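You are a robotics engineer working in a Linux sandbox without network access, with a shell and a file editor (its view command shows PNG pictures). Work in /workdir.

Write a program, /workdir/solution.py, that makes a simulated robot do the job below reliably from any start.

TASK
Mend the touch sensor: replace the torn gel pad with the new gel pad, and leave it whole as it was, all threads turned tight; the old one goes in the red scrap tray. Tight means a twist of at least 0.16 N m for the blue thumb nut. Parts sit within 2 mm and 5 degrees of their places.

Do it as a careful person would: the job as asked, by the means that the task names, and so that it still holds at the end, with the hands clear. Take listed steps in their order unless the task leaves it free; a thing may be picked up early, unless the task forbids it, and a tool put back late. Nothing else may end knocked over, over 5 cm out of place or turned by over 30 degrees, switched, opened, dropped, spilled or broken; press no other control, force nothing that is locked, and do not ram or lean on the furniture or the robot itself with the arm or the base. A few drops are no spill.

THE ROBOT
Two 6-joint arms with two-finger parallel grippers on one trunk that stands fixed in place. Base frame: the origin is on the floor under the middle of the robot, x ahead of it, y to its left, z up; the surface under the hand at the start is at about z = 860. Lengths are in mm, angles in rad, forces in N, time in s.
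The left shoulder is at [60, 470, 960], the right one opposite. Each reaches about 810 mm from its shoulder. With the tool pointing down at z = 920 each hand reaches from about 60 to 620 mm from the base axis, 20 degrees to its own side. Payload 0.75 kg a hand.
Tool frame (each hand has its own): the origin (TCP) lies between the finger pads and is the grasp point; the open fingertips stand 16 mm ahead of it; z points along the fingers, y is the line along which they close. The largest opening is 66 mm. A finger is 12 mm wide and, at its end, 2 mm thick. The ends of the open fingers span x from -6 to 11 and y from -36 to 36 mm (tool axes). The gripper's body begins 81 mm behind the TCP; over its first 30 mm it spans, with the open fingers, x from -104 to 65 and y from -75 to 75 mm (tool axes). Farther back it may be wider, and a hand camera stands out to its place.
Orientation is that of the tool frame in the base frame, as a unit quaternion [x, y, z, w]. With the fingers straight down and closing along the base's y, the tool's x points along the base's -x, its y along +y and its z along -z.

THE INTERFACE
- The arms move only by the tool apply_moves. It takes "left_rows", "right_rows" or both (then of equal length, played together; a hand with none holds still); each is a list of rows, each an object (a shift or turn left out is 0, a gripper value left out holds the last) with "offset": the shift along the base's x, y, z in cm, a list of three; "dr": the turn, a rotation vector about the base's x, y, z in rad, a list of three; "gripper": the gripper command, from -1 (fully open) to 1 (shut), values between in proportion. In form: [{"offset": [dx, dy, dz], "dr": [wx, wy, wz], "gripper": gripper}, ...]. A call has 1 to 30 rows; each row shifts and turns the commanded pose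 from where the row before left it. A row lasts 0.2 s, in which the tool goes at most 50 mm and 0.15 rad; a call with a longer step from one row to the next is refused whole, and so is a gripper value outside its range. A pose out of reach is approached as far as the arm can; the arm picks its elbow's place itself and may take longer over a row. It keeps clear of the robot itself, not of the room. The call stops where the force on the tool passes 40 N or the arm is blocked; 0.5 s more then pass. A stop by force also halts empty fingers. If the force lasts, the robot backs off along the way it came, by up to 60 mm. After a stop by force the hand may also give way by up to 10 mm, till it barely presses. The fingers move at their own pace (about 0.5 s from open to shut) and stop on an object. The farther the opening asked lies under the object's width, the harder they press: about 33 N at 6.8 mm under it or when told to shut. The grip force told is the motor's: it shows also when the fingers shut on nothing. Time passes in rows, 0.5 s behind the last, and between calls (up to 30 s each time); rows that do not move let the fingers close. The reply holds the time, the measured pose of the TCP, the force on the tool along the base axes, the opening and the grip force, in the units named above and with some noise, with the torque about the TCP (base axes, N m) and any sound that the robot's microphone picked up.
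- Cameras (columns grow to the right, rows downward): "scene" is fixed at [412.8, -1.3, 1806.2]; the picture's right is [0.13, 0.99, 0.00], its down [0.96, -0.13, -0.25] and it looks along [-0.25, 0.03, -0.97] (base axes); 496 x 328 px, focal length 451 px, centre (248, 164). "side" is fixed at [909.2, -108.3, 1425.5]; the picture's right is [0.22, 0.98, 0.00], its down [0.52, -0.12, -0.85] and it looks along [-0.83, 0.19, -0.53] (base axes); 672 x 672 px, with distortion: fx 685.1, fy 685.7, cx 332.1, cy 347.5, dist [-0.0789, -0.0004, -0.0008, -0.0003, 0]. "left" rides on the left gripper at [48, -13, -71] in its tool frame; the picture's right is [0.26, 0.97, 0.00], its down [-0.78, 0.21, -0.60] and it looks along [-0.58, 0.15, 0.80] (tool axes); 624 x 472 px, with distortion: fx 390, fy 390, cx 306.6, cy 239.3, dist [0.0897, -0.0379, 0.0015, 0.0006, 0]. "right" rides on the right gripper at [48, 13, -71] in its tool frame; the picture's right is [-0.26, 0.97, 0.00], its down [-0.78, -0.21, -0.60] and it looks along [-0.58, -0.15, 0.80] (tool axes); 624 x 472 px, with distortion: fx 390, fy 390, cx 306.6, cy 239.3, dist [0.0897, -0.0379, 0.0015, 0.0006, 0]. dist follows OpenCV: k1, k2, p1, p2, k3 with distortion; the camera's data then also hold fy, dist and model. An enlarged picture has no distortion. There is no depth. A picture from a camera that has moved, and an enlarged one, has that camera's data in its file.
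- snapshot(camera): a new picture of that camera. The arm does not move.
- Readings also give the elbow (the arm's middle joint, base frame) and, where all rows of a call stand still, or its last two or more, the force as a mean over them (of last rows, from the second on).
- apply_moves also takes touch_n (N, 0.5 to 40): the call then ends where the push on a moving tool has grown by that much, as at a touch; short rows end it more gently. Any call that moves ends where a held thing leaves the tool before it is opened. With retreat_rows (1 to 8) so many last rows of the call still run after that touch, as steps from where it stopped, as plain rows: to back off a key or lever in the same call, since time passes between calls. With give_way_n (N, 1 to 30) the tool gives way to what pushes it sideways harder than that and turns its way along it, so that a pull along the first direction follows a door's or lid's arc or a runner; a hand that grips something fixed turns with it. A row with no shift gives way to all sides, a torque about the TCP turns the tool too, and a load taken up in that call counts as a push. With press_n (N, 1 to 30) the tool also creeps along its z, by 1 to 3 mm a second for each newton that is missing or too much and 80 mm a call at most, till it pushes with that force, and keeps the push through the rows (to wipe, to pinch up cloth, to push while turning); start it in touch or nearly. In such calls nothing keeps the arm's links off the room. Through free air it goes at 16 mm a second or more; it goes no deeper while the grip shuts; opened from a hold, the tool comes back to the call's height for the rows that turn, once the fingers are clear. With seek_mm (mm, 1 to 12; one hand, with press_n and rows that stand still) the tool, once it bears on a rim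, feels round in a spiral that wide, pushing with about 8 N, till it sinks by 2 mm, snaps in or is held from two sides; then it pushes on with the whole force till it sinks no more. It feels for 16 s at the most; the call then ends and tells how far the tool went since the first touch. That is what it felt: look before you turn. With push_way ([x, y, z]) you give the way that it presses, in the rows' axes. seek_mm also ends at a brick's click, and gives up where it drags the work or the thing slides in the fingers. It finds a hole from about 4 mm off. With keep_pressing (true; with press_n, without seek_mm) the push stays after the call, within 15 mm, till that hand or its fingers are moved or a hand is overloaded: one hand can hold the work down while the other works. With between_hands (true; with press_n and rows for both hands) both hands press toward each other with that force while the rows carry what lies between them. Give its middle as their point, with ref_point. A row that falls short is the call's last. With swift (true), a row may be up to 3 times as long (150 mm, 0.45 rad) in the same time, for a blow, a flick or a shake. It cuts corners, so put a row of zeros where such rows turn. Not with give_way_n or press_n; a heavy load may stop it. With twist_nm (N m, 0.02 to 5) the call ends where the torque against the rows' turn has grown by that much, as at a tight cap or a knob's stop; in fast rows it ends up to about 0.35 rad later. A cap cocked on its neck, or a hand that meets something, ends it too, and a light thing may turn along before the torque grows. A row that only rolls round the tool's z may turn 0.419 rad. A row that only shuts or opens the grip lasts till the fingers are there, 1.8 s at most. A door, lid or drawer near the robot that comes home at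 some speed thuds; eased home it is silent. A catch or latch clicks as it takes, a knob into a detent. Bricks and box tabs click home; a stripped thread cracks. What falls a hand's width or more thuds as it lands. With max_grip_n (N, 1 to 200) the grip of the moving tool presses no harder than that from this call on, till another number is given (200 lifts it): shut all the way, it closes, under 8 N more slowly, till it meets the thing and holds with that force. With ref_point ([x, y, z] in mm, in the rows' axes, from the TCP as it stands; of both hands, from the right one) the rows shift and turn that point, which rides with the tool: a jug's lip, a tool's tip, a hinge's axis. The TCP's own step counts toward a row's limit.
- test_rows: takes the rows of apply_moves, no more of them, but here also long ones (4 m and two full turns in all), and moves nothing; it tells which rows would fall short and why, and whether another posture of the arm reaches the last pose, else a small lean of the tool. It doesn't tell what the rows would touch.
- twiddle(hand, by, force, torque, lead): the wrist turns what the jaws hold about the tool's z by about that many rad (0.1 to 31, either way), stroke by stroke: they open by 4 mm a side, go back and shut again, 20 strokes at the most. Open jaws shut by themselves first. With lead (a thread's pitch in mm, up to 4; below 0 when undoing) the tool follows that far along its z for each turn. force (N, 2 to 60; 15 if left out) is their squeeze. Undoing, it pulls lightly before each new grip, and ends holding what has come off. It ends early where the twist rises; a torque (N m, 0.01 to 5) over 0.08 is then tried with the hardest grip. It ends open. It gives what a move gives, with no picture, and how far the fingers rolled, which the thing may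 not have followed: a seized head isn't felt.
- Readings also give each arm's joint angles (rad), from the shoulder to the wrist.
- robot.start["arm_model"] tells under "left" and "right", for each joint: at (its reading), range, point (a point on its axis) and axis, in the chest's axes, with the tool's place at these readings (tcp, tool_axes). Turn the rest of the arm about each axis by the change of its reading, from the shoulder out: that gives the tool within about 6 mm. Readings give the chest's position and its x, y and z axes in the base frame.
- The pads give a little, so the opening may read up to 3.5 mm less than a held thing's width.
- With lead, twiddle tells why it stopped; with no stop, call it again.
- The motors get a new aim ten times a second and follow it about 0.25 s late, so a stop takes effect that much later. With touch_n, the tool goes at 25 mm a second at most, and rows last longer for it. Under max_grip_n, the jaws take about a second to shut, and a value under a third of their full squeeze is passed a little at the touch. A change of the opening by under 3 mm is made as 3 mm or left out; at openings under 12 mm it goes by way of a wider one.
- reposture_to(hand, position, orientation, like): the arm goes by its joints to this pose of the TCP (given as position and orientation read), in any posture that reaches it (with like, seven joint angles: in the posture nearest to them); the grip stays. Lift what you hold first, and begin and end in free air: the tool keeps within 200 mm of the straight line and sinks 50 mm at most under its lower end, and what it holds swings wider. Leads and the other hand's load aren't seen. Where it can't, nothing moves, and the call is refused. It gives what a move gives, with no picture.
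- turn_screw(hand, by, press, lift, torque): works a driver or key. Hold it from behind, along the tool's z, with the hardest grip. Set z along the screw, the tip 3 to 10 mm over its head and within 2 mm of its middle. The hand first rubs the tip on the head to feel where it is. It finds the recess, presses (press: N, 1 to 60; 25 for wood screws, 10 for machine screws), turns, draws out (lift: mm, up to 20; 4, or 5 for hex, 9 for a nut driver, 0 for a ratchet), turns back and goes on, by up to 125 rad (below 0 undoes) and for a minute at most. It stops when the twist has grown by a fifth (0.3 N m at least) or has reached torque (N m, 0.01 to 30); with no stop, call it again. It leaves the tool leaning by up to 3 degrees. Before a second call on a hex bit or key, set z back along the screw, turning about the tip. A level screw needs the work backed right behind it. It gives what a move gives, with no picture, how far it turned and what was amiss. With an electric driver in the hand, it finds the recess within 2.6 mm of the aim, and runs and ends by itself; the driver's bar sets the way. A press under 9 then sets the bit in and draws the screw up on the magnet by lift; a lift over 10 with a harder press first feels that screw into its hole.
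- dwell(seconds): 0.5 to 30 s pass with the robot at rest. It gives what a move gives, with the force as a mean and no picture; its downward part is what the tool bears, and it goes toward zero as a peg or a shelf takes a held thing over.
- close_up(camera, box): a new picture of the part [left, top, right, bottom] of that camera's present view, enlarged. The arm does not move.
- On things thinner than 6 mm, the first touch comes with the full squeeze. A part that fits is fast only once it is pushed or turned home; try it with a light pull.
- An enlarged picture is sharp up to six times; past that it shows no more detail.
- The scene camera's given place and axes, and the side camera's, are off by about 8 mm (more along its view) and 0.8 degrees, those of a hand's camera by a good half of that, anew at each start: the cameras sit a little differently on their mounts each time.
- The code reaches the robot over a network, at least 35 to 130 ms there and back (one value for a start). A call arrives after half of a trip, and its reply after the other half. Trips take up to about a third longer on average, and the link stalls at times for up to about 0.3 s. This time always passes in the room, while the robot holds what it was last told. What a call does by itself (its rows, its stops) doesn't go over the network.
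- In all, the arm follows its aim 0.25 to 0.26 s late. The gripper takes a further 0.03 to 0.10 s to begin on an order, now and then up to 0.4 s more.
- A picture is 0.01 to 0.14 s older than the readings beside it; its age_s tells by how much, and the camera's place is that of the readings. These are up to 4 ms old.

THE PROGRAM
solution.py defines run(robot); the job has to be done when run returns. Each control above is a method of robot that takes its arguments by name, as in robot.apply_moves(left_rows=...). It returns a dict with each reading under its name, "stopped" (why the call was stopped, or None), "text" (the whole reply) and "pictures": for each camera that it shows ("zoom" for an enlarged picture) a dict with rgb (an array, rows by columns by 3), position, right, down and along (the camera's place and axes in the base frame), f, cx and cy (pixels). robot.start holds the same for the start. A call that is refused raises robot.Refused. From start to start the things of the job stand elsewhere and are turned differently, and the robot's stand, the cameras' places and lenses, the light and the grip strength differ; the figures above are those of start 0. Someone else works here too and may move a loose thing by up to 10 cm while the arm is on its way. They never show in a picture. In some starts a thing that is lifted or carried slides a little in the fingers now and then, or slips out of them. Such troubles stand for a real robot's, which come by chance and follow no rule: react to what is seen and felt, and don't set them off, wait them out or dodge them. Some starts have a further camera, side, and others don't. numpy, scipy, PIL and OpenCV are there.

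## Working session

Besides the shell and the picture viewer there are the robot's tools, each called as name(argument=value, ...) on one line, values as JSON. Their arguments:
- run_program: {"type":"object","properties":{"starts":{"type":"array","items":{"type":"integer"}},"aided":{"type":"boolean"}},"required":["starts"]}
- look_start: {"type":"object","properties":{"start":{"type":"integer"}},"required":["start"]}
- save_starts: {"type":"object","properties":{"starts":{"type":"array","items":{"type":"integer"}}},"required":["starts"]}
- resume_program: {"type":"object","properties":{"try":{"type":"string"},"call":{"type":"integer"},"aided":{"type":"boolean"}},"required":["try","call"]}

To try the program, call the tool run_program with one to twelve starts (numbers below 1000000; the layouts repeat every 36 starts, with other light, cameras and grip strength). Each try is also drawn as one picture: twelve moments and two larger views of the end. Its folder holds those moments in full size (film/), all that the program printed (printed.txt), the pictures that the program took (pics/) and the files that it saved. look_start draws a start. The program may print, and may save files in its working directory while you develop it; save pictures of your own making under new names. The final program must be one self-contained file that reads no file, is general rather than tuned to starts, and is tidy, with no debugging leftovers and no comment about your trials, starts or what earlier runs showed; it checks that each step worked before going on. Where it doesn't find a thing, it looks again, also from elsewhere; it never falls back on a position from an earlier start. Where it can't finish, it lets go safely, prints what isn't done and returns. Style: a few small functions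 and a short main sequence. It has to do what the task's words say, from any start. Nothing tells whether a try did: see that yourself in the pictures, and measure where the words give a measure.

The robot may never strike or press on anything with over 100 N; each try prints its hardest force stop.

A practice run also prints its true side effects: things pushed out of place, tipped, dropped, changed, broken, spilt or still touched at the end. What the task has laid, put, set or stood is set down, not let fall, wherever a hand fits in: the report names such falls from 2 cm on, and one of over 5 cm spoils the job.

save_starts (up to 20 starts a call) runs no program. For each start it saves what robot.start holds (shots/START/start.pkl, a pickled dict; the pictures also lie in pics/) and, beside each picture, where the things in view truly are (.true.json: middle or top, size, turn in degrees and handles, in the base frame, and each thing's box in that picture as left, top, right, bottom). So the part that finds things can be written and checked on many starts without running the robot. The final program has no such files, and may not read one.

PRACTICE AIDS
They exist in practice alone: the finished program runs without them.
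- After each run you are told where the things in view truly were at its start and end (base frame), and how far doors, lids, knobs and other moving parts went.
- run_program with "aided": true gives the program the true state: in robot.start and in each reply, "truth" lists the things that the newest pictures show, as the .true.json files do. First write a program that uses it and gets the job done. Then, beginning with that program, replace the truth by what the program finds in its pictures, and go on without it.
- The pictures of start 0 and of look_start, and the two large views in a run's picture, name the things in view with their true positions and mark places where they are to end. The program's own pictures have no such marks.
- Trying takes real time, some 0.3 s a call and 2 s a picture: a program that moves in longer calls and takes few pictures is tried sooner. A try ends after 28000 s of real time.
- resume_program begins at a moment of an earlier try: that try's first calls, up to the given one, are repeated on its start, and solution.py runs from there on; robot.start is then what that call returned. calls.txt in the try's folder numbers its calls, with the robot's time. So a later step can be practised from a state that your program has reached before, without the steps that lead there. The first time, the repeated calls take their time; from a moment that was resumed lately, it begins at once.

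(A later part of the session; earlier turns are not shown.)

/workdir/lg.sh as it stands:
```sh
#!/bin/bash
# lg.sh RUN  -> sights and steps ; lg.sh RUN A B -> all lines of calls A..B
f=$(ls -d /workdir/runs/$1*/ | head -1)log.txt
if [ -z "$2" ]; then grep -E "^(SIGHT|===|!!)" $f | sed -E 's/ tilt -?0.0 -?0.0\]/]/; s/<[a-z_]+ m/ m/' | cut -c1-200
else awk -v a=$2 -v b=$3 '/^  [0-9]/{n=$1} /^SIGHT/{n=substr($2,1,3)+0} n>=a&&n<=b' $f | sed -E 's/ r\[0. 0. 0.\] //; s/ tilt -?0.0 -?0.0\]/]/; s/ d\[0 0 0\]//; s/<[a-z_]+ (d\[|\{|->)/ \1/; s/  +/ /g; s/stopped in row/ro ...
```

run_program(starts=[326,328,335,339,341,343,345,348,349,351,354,358])

```text
start 326: the program ran to its end; ended at 1127 s after 843 calls; force stops 0; side effects: none; picture: runs/041_start326/film.png
truly, at the start (base frame, mm): sensor body middle [439.0, 77.0, 900.0], turned -123.0 degrees; gel pad middle [367.0, 224.0, 873.0], turned 34.0 degrees; bezel middle [439.0, 77.0, 930.0], turned -123.0 degrees; blue thumb nut middle [462.0, 113.0, 940.0], turned -123.0 degrees; blue thumb nut middle [415.0, 41.0, 940.0], turned -123.0 degrees; torn gel pad middle [439.0, 77.0, 923.0], turned -123.0 degrees; red scrap tray top [342.0, -103.0, 864.0], turned -96.0 degrees; scrap tray middle [342.0, -103.0, 873.0], turned -96.0 degrees; kitchen scale tare button middle [557.0, -42.0, 879.0], slid to -0.0 (shut 0.0, open 2.0); rubber stamp middle [590.0, 200.0, 899.0], turned -82.0 degrees; kitchen scale middle [645.0, 10.0, 869.0], turned -92.0 degrees; ink pad middle [590.0, 340.0, 866.0], turned -94.0 degrees
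truly, at the end (base frame, mm): sensor body middle [445.0, 83.0, 900.0], turned -123.0 degrees; gel pad middle [445.0, 83.0, 923.0], turned 57.0 degrees; bezel middle [445.0, 82.0, 930.0], turned -123.0 degrees; blue thumb nut middle [468.0, 119.0, 940.0], turned 135.0 degrees; blue thumb nut middle [422.0, 47.0, 940.0], turned 77.0 degrees; torn gel pad middle [336.0, -99.0, 877.0], turned -60.0 degrees; red scrap tray top [342.0, -103.0, 864.0], turned -96.0 degrees; spray trigger middle [543.0, -562.0, 1060.0], turned to -0.0 degrees (shut 0.0, open 17.0); spray head middle [543.0, -586.0, 988.0], turned -90.0 degrees; spray bottle middle [543.0, -600.0, 959.0], turned -90.0 degrees; ink pad middle [590.0, 340.0, 866.0], turned -94.0 degrees
truly, parts that move: kitchen scale tare button slides from 0 (shut) to 2 (open) mm: -0 at the start, -0 to -0 on the way, -0 at the end; stapler arm turns from 0 (shut) to 9 (open) degrees: -0 at the start, -0 to -0 on the way, -0 at the end; spray trigger turns from 0 (shut) to 17 (open) degrees: -0 at the start, -0 to -0 on the way, -0 at the end
Trouble: the bezel is not where it was
Trouble: the bezel is not where it was
Trouble: the left hand stopped in row 6 (left hand): the held thing left the tool; the commanded pose is now the measured one
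Trouble: the left hand stopped in row 13 (left hand): the held thing left the tool; the commanded pose is now the measured one
The sensor is mended.

start 328: the program ran to its end; ended at 1061 s after 789 calls; force stops 0; side effects: none; picture: runs/041_start328/film.png
truly, at the start (base frame, mm): sensor body middle [406.0, 113.0, 900.0], turned -88.0 degrees; gel pad middle [281.0, 81.0, 873.0], turned -156.0 degrees; bezel middle [406.0, 113.0, 930.0], turned -88.0 degrees; blue thumb nut middle [404.0, 156.0, 940.0], turned -88.0 degrees; blue thumb nut middle [408.0, 70.0, 940.0], turned -88.0 degrees; torn gel pad middle [406.0, 113.0, 923.0], turned -88.0 degrees; red scrap tray top [344.0, -126.0, 864.0], turned -87.0 degrees; scrap tray middle [344.0, -126.0, 873.0], turned -87.0 degrees; ink pad middle [540.0, 240.0, 866.0], turned -94.0 degrees; stapler arm middle [551.0, 430.0, 901.0], turned to -0.0 degrees (shut 0.0, open 9.0); rubber stamp middle [540.0, 100.0, 899.0], turned -82.0 degrees; kitchen scale tare button middle [507.0, -142.0, 879.0], slid to -0.0 (shut 0.0, open 2.0); stapler middle [550.0, 430.0, 876.0], turned -15.0 degrees; kitchen scale middle [595.0, -90.0, 869.0], turned -92.0 degrees; mug middle [700.0, 280.0, 907.0], turned 110.0 degrees; pen pot middle [695.0, 110.0, 909.0], turned -90.0 degrees
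truly, at the end (base frame, mm): sensor body middle [390.0, 109.0, 900.0], turned -43.0 degrees; gel pad middle [390.0, 110.0, 923.0], turned 137.0 degrees; bezel middle [390.0, 110.0, 930.0], turned -43.0 degrees; blue thumb nut middle [358.0, 139.0, 940.0], turned -14.0 degrees; blue thumb nut middle [421.0, 80.0, 940.0], turned -90.0 degrees; torn gel pad middle [340.0, -123.0, 877.0], turned -130.0 degrees; red scrap tray top [344.0, -126.0, 864.0], turned -87.0 degrees; spray trigger middle [493.0, -662.0, 1060.0], turned to -0.0 degrees (shut 0.0, open 17.0); spray head middle [493.0, -686.0, 988.0], turned -90.0 degrees; stapler arm middle [551.0, 430.0, 901.0], turned to -0.0 degrees (shut 0.0, open 9.0); spray bottle middle [493.0, -700.0, 959.0], turned -90.0 degrees; stapler middle [550.0, 430.0, 876.0], turned -15.0 degrees; ink pad middle [540.0, 240.0, 866.0], turned -94.0 degrees; scrap tray middle [344.0, -126.0, 873.0], turned -87.0 degrees
truly, parts that move: stapler arm turns from 0 (shut) to 9 (open) degrees: -0 at the start, -0 to -0 on the way, -0 at the end; kitchen scale tare button slides from 0 (shut) to 2 (open) mm: -0 at the start, -0 to -0 on the way, -0 at the end; spray trigger turns from 0 (shut) to 17 (open) degrees: -0 at the start, -0 to -0 on the way, -0 at the end; top drawer cabinet drawer slides from 0 (shut) to 395 (open) mm: 0 at the start, 0 to 0 on the way, 0 at the end; third drawer cabinet drawer slides from 0 (shut) to 395 (open) mm: 0 at the start, 0 to 0 on the way, 0 at the end
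Trouble: the sensor is not where it was
Trouble: the fingers missed the nut
The sensor is mended.

start 335: the program ran to its end; ended at 936 s after 754 calls; force stops 1, the hardest at 40 N; side effects: none; picture: runs/041_start335/film.png
truly, at the start (base frame, mm): sensor body middle [344.0, 46.0, 900.0], turned -110.0 degrees; gel pad middle [458.0, 178.0, 873.0], turned 61.0 degrees; bezel middle [344.0, 46.0, 930.0], turned -110.0 degrees; blue thumb nut middle [359.0, 86.0, 940.0], turned -110.0 degrees; blue thumb nut middle [329.0, 6.0, 940.0], turned -110.0 degrees; torn gel pad middle [344.0, 46.0, 923.0], turned -110.0 degrees; red scrap tray top [383.0, -142.0, 864.0], turned -69.0 degrees; scrap tray middle [383.0, -142.0, 873.0], turned -69.0 degrees; kitchen scale tare button middle [557.0, -92.0, 879.0], slid to -0.0 (shut 0.0, open 2.0); rubber stamp middle [590.0, 150.0, 899.0], turned -82.0 degrees; kitchen scale middle [645.0, -40.0, 869.0], turned -92.0 degrees; ink pad middle [590.0, 290.0, 866.0], turned -94.0 degrees
truly, at the end (base frame, mm): sensor body middle [346.0, 49.0, 900.0], turned -108.0 degrees; gel pad middle [347.0, 49.0, 923.0], turned 72.0 degrees; bezel middle [347.0, 50.0, 930.0], turned -108.0 degrees; blue thumb nut middle [359.0, 90.0, 940.0], turned -134.0 degrees; blue thumb nut middle [333.0, 8.0, 940.0], turned -145.0 degrees; torn gel pad middle [382.0, -142.0, 877.0], turned 44.0 degrees; red scrap tray top [383.0, -142.0, 864.0], turned -69.0 degrees; spray trigger middle [543.0, -612.0, 1060.0], turned to -0.0 degrees (shut 0.0, open 17.0); spray head middle [543.0, -636.0, 988.0], turned -90.0 degrees; spray bottle middle [543.0, -650.0, 959.0], turned -90.0 degrees; stapler arm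 middle [601.0, 480.0, 901.0], turned to -0.0 degrees (shut 0.0, open 9.0); stapler middle [600.0, 480.0, 876.0], turned -15.0 degrees; scrap tray middle [383.0, -142.0, 873.0], turned -69.0 degrees
truly, parts that move: kitchen scale tare button slides from 0 (shut) to 2 (open) mm: -0 at the start, -0 to -0 on the way, -0 at the end; stapler arm turns from 0 (shut) to 9 (open) degrees: -0 at the start, -0 to -0 on the way, -0 at the end; spray trigger turns from 0 (shut) to 17 (open) degrees: -0 at the start, -0 to -0 on the way, -0 at the end
The sensor is mended.

start 339: the program ran to its end; ended at 968 s after 742 calls; force stops 0; side effects: none; picture: runs/041_start339/film.png
truly, at the start (base frame, mm): sensor body middle [363.0, 105.0, 900.0], turned -65.0 degrees; gel pad middle [373.0, 269.0, 873.0], turned -118.0 degrees; bezel middle [363.0, 105.0, 930.0], turned -65.0 degrees; blue thumb nut middle [345.0, 144.0, 940.0], turned -65.0 degrees; blue thumb nut middle [381.0, 66.0, 940.0], turned -65.0 degrees; torn gel pad middle [363.0, 105.0, 923.0], turned -65.0 degrees; red scrap tray top [332.0, -55.0, 864.0], turned -121.0 degrees; scrap tray middle [332.0, -55.0, 873.0], turned -121.0 degrees; rubber stamp middle [540.0, 150.0, 899.0], turned -82.0 degrees; ink pad middle [540.0, 290.0, 866.0], turned -94.0 degrees; kitchen scale tare button middle [507.0, -92.0, 879.0], slid to -0.0 (shut 0.0, open 2.0); stapler arm middle [551.0, 480.0, 901.0], turned to -0.0 degrees (shut 0.0, open 9.0); kitchen scale middle [595.0, -40.0, 869.0], turned -92.0 degrees; stapler middle [550.0, 480.0, 876.0], turned -15.0 degrees; pen pot middle [695.0, 160.0, 909.0], turned -90.0 degrees; mug middle [700.0, 330.0, 907.0], turned 110.0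 degrees
truly, at the end (base frame, mm): sensor body middle [347.0, 115.0, 900.0], turned -65.0 degrees; gel pad middle [347.0, 115.0, 923.0], turned -65.0 degrees; bezel middle [347.0, 114.0, 930.0], turned -65.0 degrees; blue thumb nut middle [329.0, 154.0, 940.0], turned -39.0 degrees; blue thumb nut middle [365.0, 76.0, 940.0], turned -70.0 degrees; torn gel pad middle [330.0, -52.0, 877.0], turned -65.0 degrees; red scrap tray top [332.0, -55.0, 864.0], turned -121.0 degrees; spray trigger middle [493.0, -612.0, 1060.0], turned to -0.0 degrees (shut 0.0, open 17.0); spray head middle [493.0, -636.0, 988.0], turned -90.0 degrees; spray bottle middle [493.0, -650.0, 959.0], turned -90.0 degrees; ink pad middle [540.0, 290.0, 866.0], turned -94.0 degrees
truly, parts that move: kitchen scale tare button slides from 0 (shut) to 2 (open) mm: -0 at the start, -0 to -0 on the way, -0 at the end; stapler arm turns from 0 (shut) to 9 (open) degrees: -0 at the start, -0 to -0 on the way, -0 at the end; label printer switch turns from -10 (shut) to 10 (open) degrees: -10 at the start, -10 to -10 on the way, -10 at the end; spray trigger turns from 0 (shut) to 17 (open) degrees: -0 at the start, -0 to -0 on the way, -0 at the end
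The sensor is mended.

start 341: the program ran to its end; ended at 1057 s after 835 calls; force stops 0; side effects: none; picture: runs/041_start341/film.png
truly, at the start (base frame, mm): sensor body middle [385.0, 52.0, 900.0], turned -39.0 degrees; gel pad middle [414.0, 178.0, 873.0], turned -47.0 degrees; bezel middle [385.0, 52.0, 930.0], turned -39.0 degrees; blue thumb nut middle [351.0, 79.0, 940.0], turned -39.0 degrees; blue thumb nut middle [418.0, 25.0, 940.0], turned -39.0 degrees; torn gel pad middle [385.0, 52.0, 923.0], turned -39.0 degrees; red scrap tray top [384.0, -201.0, 864.0], turned -91.0 degrees; scrap tray middle [384.0, -201.0, 873.0], turned -91.0 degrees; kitchen scale tare button middle [507.0, -142.0, 879.0], slid to -0.0 (shut 0.0, open 2.0); rubber stamp middle [540.0, 100.0, 899.0], turned -82.0 degrees; ink pad middle [540.0, 240.0, 866.0], turned -94.0 degrees; kitchen scale middle [595.0, -90.0, 869.0], turned -92.0 degrees
truly, at the end (base frame, mm): sensor body middle [380.0, 54.0, 900.0], turned -45.0 degrees; gel pad middle [380.0, 55.0, 923.0], turned -45.0 degrees; bezel middle [380.0, 55.0, 930.0], turned -45.0 degrees; blue thumb nut middle [350.0, 85.0, 940.0], turned -42.0 degrees; blue thumb nut middle [410.0, 23.0, 940.0], turned -8.0 degrees; torn gel pad middle [383.0, -202.0, 877.0], turned -138.0 degrees; red scrap tray top [384.0, -201.0, 864.0], turned -91.0 degrees; stapler arm middle [551.0, 430.0, 901.0], turned to -0.0 degrees (shut 0.0, open 9.0); spray bottle middle [493.0, -700.0, 959.0], turned -90.0 degrees; scrap tray middle [384.0, -201.0, 873.0], turned -91.0 degrees; stapler middle [550.0, 430.0, 876.0], turned -15.0 degrees
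truly, parts that move: kitchen scale tare button slides from 0 (shut) to 2 (open) mm: -0 at the start, -0 to -0 on the way, -0 at the end; stapler arm turns from 0 (shut) to 9 (open) degrees: -0 at the start, -0 to -0 on the way, -0 at the end; top drawer cabinet drawer slides from 0 (shut) to 395 (open) mm: 0 at the start, 0 to 0 on the way, 0 at the end
The sensor is mended.

start 343: the program ran to its end; ended at 995 s after 767 calls; force stops 0; side effects: none; picture: runs/041_start343/film.png
truly, at the start (base frame, mm): sensor body middle [444.0, 167.0, 900.0], turned -127.0 degrees; gel pad middle [437.0, 386.0, 873.0], turned 81.0 degrees; bezel middle [444.0, 167.0, 930.0], turned -127.0 degrees; blue thumb nut middle [470.0, 201.0, 940.0], turned -127.0 degrees; blue thumb nut middle [419.0, 132.0, 940.0], turned -127.0 degrees; torn gel pad middle [444.0, 167.0, 923.0], turned -127.0 degrees; red scrap tray top [454.0, -57.0, 864.0], turned -115.0 degrees; spray head middle [543.0, -536.0, 988.0], turned -90.0 degrees; spray trigger middle [543.0, -512.0, 1060.0], turned to -0.0 degrees (shut 0.0, open 17.0); spray bottle middle [543.0, -550.0, 959.0], turned -90.0 degrees; rubber stamp middle [590.0, 250.0, 899.0], turned -82.0 degrees; scrap tray middle [454.0, -57.0, 873.0], turned -115.0 degrees; kitchen scale tare button middle [557.0, 8.0, 879.0], slid to -0.0 (shut 0.0, open 2.0); ink pad middle [590.0, 390.0, 866.0], turned -94.0 degrees
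truly, at the end (base frame, mm): sensor body middle [438.0, 171.0, 900.0], turned -129.0 degrees; gel pad middle [438.0, 171.0, 923.0], turned 51.0 degrees; bezel middle [439.0, 171.0, 930.0], turned -129.0 degrees; blue thumb nut middle [465.0, 205.0, 940.0], turned 126.0 degrees; blue thumb nut middle [411.0, 137.0, 940.0], turned 134.0 degrees; torn gel pad middle [456.0, -59.0, 877.0], turned 43.0 degrees; red scrap tray top [454.0, -57.0, 864.0], turned -115.0 degrees; spray trigger middle [543.0, -512.0, 1060.0], turned to -0.0 degrees (shut 0.0, open 17.0); spray head middle [543.0, -536.0, 988.0], turned -90.0 degrees; spray bottle middle [543.0, -550.0, 959.0], turned -90.0 degrees; stapler arm middle [601.0, 580.0, 901.0], turned to -0.0 degrees (shut 0.0, open 9.0); ink pad middle [590.0, 390.0, 866.0], turned -94.0 degrees
truly, parts that move: spray trigger turns from 0 (shut) to 17 (open) degrees: -0 at the start, -0 to -0 on the way, -0 at the end; kitchen scale tare button slides from 0 (shut) to 2 (open) mm: -0 at the start, -0 to -0 on the way, -0 at the end; stapler arm turns from 0 (shut) to 9 (open) degrees: -0 at the start, -0 to -0 on the way, -0 at the end; top drawer cabinet drawer slides from 0 (shut) to 395 (open) mm: 0 at the start, 0 to 0 on the way, 0 at the end
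The sensor is mended.

start 345: the program ran to its end; ended at 1099 s after 851 calls; force stops 0; side effects: none; picture: runs/041_start345/film.png
truly, at the start (base frame, mm): sensor body middle [441.0, 47.0, 900.0], turned -67.0 degrees; gel pad middle [436.0, 179.0, 873.0], turned 114.0 degrees; bezel middle [441.0, 47.0, 930.0], turned -67.0 degrees; blue thumb nut middle [425.0, 86.0, 940.0], turned -67.0 degrees; blue thumb nut middle [458.0, 7.0, 940.0], turned -67.0 degrees; torn gel pad middle [441.0, 47.0, 923.0], turned -67.0 degrees; red scrap tray top [431.0, -148.0, 864.0], turned -119.0 degrees; scrap tray middle [431.0, -148.0, 873.0], turned -119.0 degrees; kitchen scale tare button middle [607.0, -92.0, 879.0], slid to -0.0 (shut 0.0, open 2.0); rubber stamp middle [640.0, 150.0, 899.0], turned -82.0 degrees; ink pad middle [640.0, 290.0, 866.0], turned -94.0 degrees
truly, at the end (base frame, mm): sensor body middle [427.0, 51.0, 900.0], turned -58.0 degrees; gel pad middle [427.0, 51.0, 923.0], turned 122.0 degrees; bezel middle [427.0, 51.0, 930.0], turned -58.0 degrees; blue thumb nut middle [404.0, 88.0, 940.0], turned 8.0 degrees; blue thumb nut middle [450.0, 15.0, 940.0], turned -53.0 degrees; torn gel pad middle [437.0, -151.0, 877.0], turned 37.0 degrees; red scrap tray top [431.0, -148.0, 864.0], turned -119.0 degrees; spray head middle [593.0, -636.0, 988.0], turned -90.0 degrees; spray bottle middle [593.0, -650.0, 959.0], turned -90.0 degrees; scrap tray middle [431.0, -148.0, 873.0], turned -119.0 degrees
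truly, parts that move: kitchen scale tare button slides from 0 (shut) to 2 (open) mm: -0 at the start, -0 to -0 on the way, -0 at the end; stapler arm turns from 0 (shut) to 9 (open) degrees: -0 at the start, -0 to -0 on the way, -0 at the end
Trouble: the nut has slid in the fingers
The sensor is mended.

start 348: the program ran to its end; ended at 936 s after 744 calls; force stops 0; side effects: none; picture: runs/041_start348/film.png
truly, at the start (base frame, mm): sensor body middle [440.0, 165.0, 900.0], turned -15.0 degrees; gel pad middle [417.0, 297.0, 873.0], turned -41.0 degrees; bezel middle [440.0, 165.0, 930.0], turned -15.0 degrees; blue thumb nut middle [398.0, 177.0, 940.0], turned -15.0 degrees; blue thumb nut middle [481.0, 154.0, 940.0], turned -15.0 degrees; torn gel pad middle [440.0, 165.0, 923.0], turned -15.0 degrees; red scrap tray top [469.0, -5.0, 864.0], turned -64.0 degrees; spray head middle [593.0, -536.0, 988.0], turned -90.0 degrees; spray trigger middle [593.0, -512.0, 1060.0], turned to -0.0 degrees (shut 0.0, open 17.0); spray bottle middle [593.0, -550.0, 959.0], turned -90.0 degrees; rubber stamp middle [640.0, 250.0, 899.0], turned -82.0 degrees; scrap tray middle [469.0, -5.0, 873.0], turned -64.0 degrees
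truly, at the end (base frame, mm): sensor body middle [437.0, 165.0, 900.0], turned -13.0 degrees; gel pad middle [436.0, 165.0, 923.0], turned -13.0 degrees; bezel middle [436.0, 166.0, 930.0], turned -13.0 degrees; blue thumb nut middle [395.0, 175.0, 940.0], turned -36.0 degrees; blue thumb nut middle [478.0, 155.0, 940.0], turned -7.0 degrees; torn gel pad middle [465.0, 1.0, 877.0], turned -50.0 degrees; red scrap tray top [469.0, -5.0, 864.0], turned -64.0 degrees; spray trigger middle [593.0, -512.0, 1060.0], turned to -0.0 degrees (shut 0.0, open 17.0); spray head middle [593.0, -536.0, 988.0], turned -90.0 degrees; spray bottle middle [593.0, -550.0, 959.0], turned -90.0 degrees
truly, parts that move: spray trigger turns from 0 (shut) to 17 (open) degrees: -0 at the start, -0 to -0 on the way, -0 at the end; kitchen scale tare button slides from 0 (shut) to 2 (open) mm: -0 at the start, -0 to -0 on the way, -0 at the end; stapler arm turns from 0 (shut) to 9 (open) degrees: -0 at the start, -0 to -0 on the way, -0 at the end; top drawer cabinet drawer slides from 0 (shut) to 395 (open) mm: 0 at the start, 0 to 0 on the way, 0 at the end
The sensor is mended.

start 349: the program ran to its end; ended at 1017 s after 808 calls; force stops 0; side effects: none; picture: runs/041_start349/film.png
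truly, at the start (base frame, mm): sensor body middle [310.0, 15.0, 900.0], turned -48.0 degrees; gel pad middle [444.0, 122.0, 873.0], turned -138.0 degrees; bezel middle [310.0, 15.0, 930.0], turned -48.0 degrees; blue thumb nut middle [281.0, 46.0, 940.0], turned -48.0 degrees; blue thumb nut middle [338.0, -17.0, 940.0], turned -48.0 degrees; torn gel pad middle [310.0, 15.0, 923.0], turned -48.0 degrees; red scrap tray top [371.0, -202.0, 864.0], turned -94.0 degrees; scrap tray middle [371.0, -202.0, 873.0], turned -94.0 degrees; kitchen scale tare button middle [507.0, -142.0, 879.0], slid to -0.0 (shut 0.0, open 2.0); rubber stamp middle [540.0, 100.0, 899.0], turned -82.0 degrees; ink pad middle [540.0, 240.0, 866.0], turned -94.0 degrees; kitchen scale middle [595.0, -90.0, 869.0], turned -92.0 degrees; stapler arm middle [551.0, 430.0, 901.0], turned to -0.0 degrees (shut 0.0, open 9.0); stapler middle [550.0, 430.0, 876.0], turned -15.0 degrees; pen pot middle [695.0, 110.0, 909.0], turned -90.0 degrees
truly, at the end (base frame, mm): sensor body middle [312.0, 6.0, 900.0], turned -51.0 degrees; gel pad middle [312.0, 7.0, 923.0], turned -51.0 degrees; bezel middle [312.0, 7.0, 930.0], turned -51.0 degrees; blue thumb nut middle [284.0, 40.0, 940.0], turned -122.0 degrees; blue thumb nut middle [339.0, -27.0, 940.0], turned -113.0 degrees; torn gel pad middle [366.0, -200.0, 877.0], turned -144.0 degrees; red scrap tray top [371.0, -202.0, 864.0], turned -94.0 degrees; spray trigger middle [493.0, -662.0, 1060.0], turned to -0.0 degrees (shut 0.0, open 17.0); spray head middle [493.0, -686.0, 988.0], turned -90.0 degrees; spray bottle middle [493.0, -700.0, 959.0], turned -90.0 degrees; scrap tray middle [371.0, -202.0, 873.0], turned -94.0 degrees
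truly, parts that move: kitchen scale tare button slides from 0 (shut) to 2 (open) mm: -0 at the start, -0 to -0 on the way, -0 at the end; stapler arm turns from 0 (shut) to 9 (open) degrees: -0 at the start, -0 to -0 on the way, -0 at the end; label printer switch turns from -10 (shut) to 10 (open) degrees: -10 at the start, -10 to -10 on the way, -10 at the end; top drawer cabinet drawer slides from 0 (shut) to 395 (open) mm: 0 at the start, 0 to 0 on the way, 0 at the end; spray trigger turns from 0 (shut) to 17 (open) degrees: -0 at the start, -0 to -0 on the way, -0 at the end
The sensor is mended.

start 351: the program ran to its end; ended at 1122 s after 874 calls; force stops 0; side effects: none; picture: runs/041_start351/film.png
truly, at the start (base frame, mm): sensor body middle [294.0, 17.0, 900.0], turned -92.0 degrees; gel pad middle [414.0, 6.0, 873.0], turned 108.0 degrees; bezel middle [294.0, 17.0, 930.0], turned -92.0 degrees; blue thumb nut middle [295.0, 60.0, 940.0], turned -92.0 degrees; blue thumb nut middle [292.0, -26.0, 940.0], turned -92.0 degrees; torn gel pad middle [294.0, 17.0, 923.0], turned -92.0 degrees; red scrap tray top [406.0, -147.0, 864.0], turned -92.0 degrees; scrap tray middle [406.0, -147.0, 873.0], turned -92.0 degrees; kitchen scale tare button middle [507.0, -142.0, 879.0], slid to -0.0 (shut 0.0, open 2.0); rubber stamp middle [540.0, 100.0, 899.0], turned -82.0 degrees; ink pad middle [540.0, 240.0, 866.0], turned -94.0 degrees; kitchen scale middle [595.0, -90.0, 869.0], turned -92.0 degrees; notepad middle [600.0, -320.0, 864.0], turned -87.0 degrees
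truly, at the end (base frame, mm): sensor body middle [284.0, 18.0, 900.0], turned -85.0 degrees; gel pad middle [284.0, 18.0, 923.0], turned 95.0 degrees; bezel middle [285.0, 18.0, 930.0], turned -85.0 degrees; blue thumb nut middle [280.0, 60.0, 940.0], turned -126.0 degrees; blue thumb nut middle [288.0, -25.0, 940.0], turned -100.0 degrees; torn gel pad middle [403.0, -146.0, 877.0], turned 48.0 degrees; red scrap tray top [406.0, -147.0, 864.0], turned -92.0 degrees; spray head middle [493.0, -686.0, 988.0], turned -90.0 degrees; stapler arm middle [551.0, 430.0, 901.0], turned to -0.0 degrees (shut 0.0, open 9.0); spray bottle middle [493.0, -700.0, 959.0], turned -90.0 degrees; stapler middle [550.0, 430.0, 876.0], turned -15.0 degrees; scrap tray middle [406.0, -147.0, 873.0], turned -92.0 degrees; ink pad middle [540.0, 240.0, 866.0], turned -94.0 degrees
truly, parts that move: kitchen scale tare button slides from 0 (shut) to 2 (open) mm: -0 at the start, -0 to -0 on the way, -0 at the end; stapler arm turns from 0 (shut) to 9 (open) degrees: -0 at the start, -0 to -0 on the way, -0 at the end; label printer switch turns from -10 (shut) to 10 (open) degrees: -10 at the start, -10 to -10 on the way, -10 at the end
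Trouble: the nut is not where it was
The sensor is mended.

start 354: the program ran to its end; ended at 935 s after 736 calls; force stops 0; side effects: none; picture: runs/041_start354/film.png
truly, at the start (base frame, mm): sensor body middle [383.0, 174.0, 900.0], turned -45.0 degrees; gel pad middle [319.0, 359.0, 873.0], turned -107.0 degrees; bezel middle [383.0, 174.0, 930.0], turned -45.0 degrees; blue thumb nut middle [353.0, 205.0, 940.0], turned -45.0 degrees; blue thumb nut middle [413.0, 143.0, 940.0], turned -45.0 degrees; torn gel pad middle [383.0, 174.0, 923.0], turned -45.0 degrees; red scrap tray top [284.0, -13.0, 864.0], turned -91.0 degrees; spray head middle [493.0, -536.0, 988.0], turned -90.0 degrees; spray trigger middle [493.0, -512.0, 1060.0], turned to -0.0 degrees (shut 0.0, open 17.0); spray bottle middle [493.0, -550.0, 959.0], turned -90.0 degrees; stapler arm middle [551.0, 580.0, 901.0], turned to -0.0 degrees (shut 0.0, open 9.0); ink pad middle [540.0, 390.0, 866.0], turned -94.0 degrees; stapler middle [550.0, 580.0, 876.0], turned -15.0 degrees; rubber stamp middle [540.0, 250.0, 899.0], turned -82.0 degrees; mug middle [700.0, 430.0, 907.0], turned 110.0 degrees
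truly, at the end (base frame, mm): sensor body middle [379.0, 186.0, 900.0], turned -47.0 degrees; gel pad middle [380.0, 186.0, 923.0], turned -47.0 degrees; bezel middle [380.0, 186.0, 930.0], turned -48.0 degrees; blue thumb nut middle [350.0, 218.0, 940.0], turned -67.0 degrees; blue thumb nut middle [409.0, 155.0, 940.0], turned -100.0 degrees; torn gel pad middle [283.0, -15.0, 877.0], turned -64.0 degrees; red scrap tray top [284.0, -13.0, 864.0], turned -91.0 degrees; spray trigger middle [493.0, -512.0, 1060.0], turned to -0.0 degrees (shut 0.0, open 17.0); spray head middle [493.0, -536.0, 988.0], turned -90.0 degrees; spray bottle middle [493.0, -550.0, 959.0], turned -90.0 degrees; stapler arm middle [551.0, 580.0, 901.0], turned to -0.0 degrees (shut 0.0, open 9.0); ink pad middle [540.0, 390.0, 866.0], turned -94.0 degrees; stapler middle [550.0, 580.0, 876.0], turned -15.0 degrees; rubber stamp middle [540.0, 250.0, 899.0], turned -82.0 degrees
truly, parts that move: spray trigger turns from 0 (shut) to 17 (open) degrees: -0 at the start, -0 to -0 on the way, -0 at the end; stapler arm turns from 0 (shut) to 9 (open) degrees: -0 at the start, -0 to -0 on the way, -0 at the end; kitchen scale tare button slides from 0 (shut) to 2 (open) mm: -0 at the start, -0 to -0 on the way, -0 at the end
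The sensor is mended.

start 358: the program ran to its end; ended at 1320 s after 971 calls; force stops 0; side effects: none; picture: runs/041_start358/film.png
truly, at the start (base frame, mm): sensor body middle [313.0, 227.0, 900.0], turned -114.0 degrees; gel pad middle [427.0, -46.0, 873.0], turned -49.0 degrees; bezel middle [313.0, 227.0, 930.0], turned -114.0 degrees; blue thumb nut middle [331.0, 266.0, 940.0], turned -114.0 degrees; blue thumb nut middle [295.0, 188.0, 940.0], turned -114.0 degrees; torn gel pad middle [313.0, 227.0, 923.0], turned -114.0 degrees; red scrap tray top [311.0, -14.0, 864.0], turned 74.0 degrees; spray trigger middle [493.0, -612.0, 1060.0], turned to -0.0 degrees (shut 0.0, open 17.0); spray head middle [493.0, -636.0, 988.0], turned -90.0 degrees; ink pad middle [540.0, 290.0, 866.0], turned -94.0 degrees; stapler arm middle [551.0, 480.0, 901.0], turned to -0.0 degrees (shut 0.0, open 9.0); spray bottle middle [493.0, -650.0, 959.0], turned -90.0 degrees; rubber stamp middle [540.0, 150.0, 899.0], turned -82.0 degrees; stapler middle [550.0, 480.0, 876.0], turned -15.0 degrees; scrap tray middle [311.0, -14.0, 873.0], turned 74.0 degrees; mug middle [700.0, 330.0, 907.0], turned 110.0 degrees
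truly, at the end (base frame, mm): sensor body middle [306.0, 228.0, 900.0], turned -114.0 degrees; gel pad middle [306.0, 228.0, 923.0], turned -115.0 degrees; bezel middle [306.0, 228.0, 930.0], turned -114.0 degrees; blue thumb nut middle [324.0, 267.0, 940.0], turned 177.0 degrees; blue thumb nut middle [289.0, 189.0, 940.0], turned 155.0 degrees; torn gel pad middle [306.0, -16.0, 877.0], turned -61.0 degrees; red scrap tray top [311.0, -14.0, 864.0], turned 74.0 degrees; spray trigger middle [493.0, -612.0, 1060.0], turned to -0.0 degrees (shut 0.0, open 17.0); spray head middle [493.0, -636.0, 988.0], turned -90.0 degrees; spray bottle middle [493.0, -650.0, 959.0], turned -90.0 degrees; stapler arm middle [551.0, 480.0, 901.0], turned to -0.0 degrees (shut 0.0, open 9.0); stapler middle [550.0, 480.0, 876.0], turned -15.0 degrees; ink pad middle [540.0, 290.0, 866.0], turned -94.0 degrees
truly, parts that move: spray trigger turns from 0 (shut) to 17 (open) degrees: -0 at the start, -0 to -0 on the way, -0 at the end; stapler arm turns from 0 (shut) to 9 (open) degrees: -0 at the start, -0 to -0 on the way, -0 at the end; kitchen scale tare button slides from 0 (shut) to 2 (open) mm: -0 at the start, -0 to -0 on the way, -0 at the end
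Trouble: the new pad is not where it was
Trouble: the bezel does not go in
Trouble: the bezel does not go in
Trouble: the bezel has slid in the fingers
Trouble: the bezel does not go in
Trouble: the nut has not caught the thread
The sensor is mended.
```

```bash
cd /workdir; ls; ls tries 2>/dev/null | tail -20; wc -l solution.py; cat sg.sh; cat dev/tight.py
```

```text
__pycache__
build.sh
dev
lg.sh
m_scene0.png
m_scene1.png
m_scene2.png
mont.py
pics
reach.py
runs
sg.sh
sgt.sh
shots
solution.py
src
src_033
src_034
src_037
src_038
src_041
start0
summ.py
t.png
tile.py
1238 solution.py
#!/bin/bash
# sg.sh RUN [FROM TO] -> compact sights, steps and troubles without the nut strokes
./lg.sh $1 | grep -v grip_nut | awk -v a=${2:-0} -v b=${3:-9999} '/^SIGHT/{n=substr($2,1,3)+0} /^===/{n=$NF+0} n>=a&&n<=b' | sed -E 's/ skew \[([^]]*)\]/ sk[\1]/; s/  +/ /g; s/\[ /[/g; s/^SIGHT //; s/ -?0\. ?\]/]/; s/look_over/look/; s/reach_round/rr/g' | cut -c1-175
import sys,re,glob
for d in sorted(glob.glob(f'/workdir/runs/{sys.argv[1]}*/')):
    print(d[14:-1]); cur=None
    for l in open(d+'log.txt'):
        if re.match(r'  \d+ ',l):
            who=l.split()[3]
            m=re.search(r'q(-?[\d.]+) .*tz(-?[\d.]+) w([\d.]+)',l)
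            if 'tighten' in who and 'stroke' in who or who.startswith('roll<probe'):
                if cur is None: cur=[who.split('<')[-1][:5]+'@'+l.split()[0],[]]
                cur[1].append(tuple(map(float,m.groups())))
            elif cur:
                r=cur[1]; print('  ',cur[0],f'dq {abs(r[-1][0]-r[0][0]):.2f} n{len(r)}',' '.join(f'{100*x[1]:.0f}' for x in r[-18:]),f'w {min(x[2] for x in r)}-{max(x[2] for x in r)}'); cur=None
```

```bash
cd /workdir; ls runs | tail -14; for d in runs/041*; do echo "== $d"; ls $d | tr '\n' ' '; echo; cat $d/printed.txt; done
```

```text
040_start306
040_start310
041_start326
041_start328
041_start335
041_start339
041_start341
041_start343
041_start345
041_start348
041_start349
041_start351
041_start354
041_start358
== runs/041_start326
calls.txt film film.png pics printed.txt solution.py 
Trouble: the bezel is not where it was
Trouble: the bezel is not where it was
Trouble: the left hand stopped in row 6 (left hand): the held thing left the tool; the commanded pose is now the measured one
Trouble: the left hand stopped in row 13 (left hand): the held thing left the tool; the commanded pose is now the measured one
The sensor is mended.
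== runs/041_start328
calls.txt film film.png pics printed.txt solution.py 
Trouble: the sensor is not where it was
Trouble: the fingers missed the nut
The sensor is mended.
== runs/041_start335
calls.txt film film.png pics printed.txt solution.py 
The sensor is mended.
== runs/041_start339
calls.txt film film.png pics printed.txt solution.py 
The sensor is mended.
== runs/041_start341
calls.txt film film.png pics printed.txt solution.py 
The sensor is mended.
== runs/041_start343
calls.txt film film.png pics printed.txt solution.py 
The sensor is mended.
== runs/041_start345
calls.txt film film.png pics printed.txt solution.py 
Trouble: the nut has slid in the fingers
The sensor is mended.
== runs/041_start348
calls.txt film film.png pics printed.txt solution.py 
The sensor is mended.
== runs/041_start349
calls.txt film film.png pics printed.txt solution.py 
The sensor is mended.
== runs/041_start351
calls.txt film film.png pics printed.txt solution.py 
Trouble: the nut is not where it was
The sensor is mended.
== runs/041_start354
calls.txt film film.png pics printed.txt solution.py 
The sensor is mended.
== runs/041_start358
calls.txt film film.png pics printed.txt solution.py 
Trouble: the new pad is not where it was
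Trouble: the bezel does not go in
Trouble: the bezel does not go in
Trouble: the bezel has slid in the fingers
Trouble: the bezel does not go in
Trouble: the nut has not caught the thread
The sensor is mended.
```

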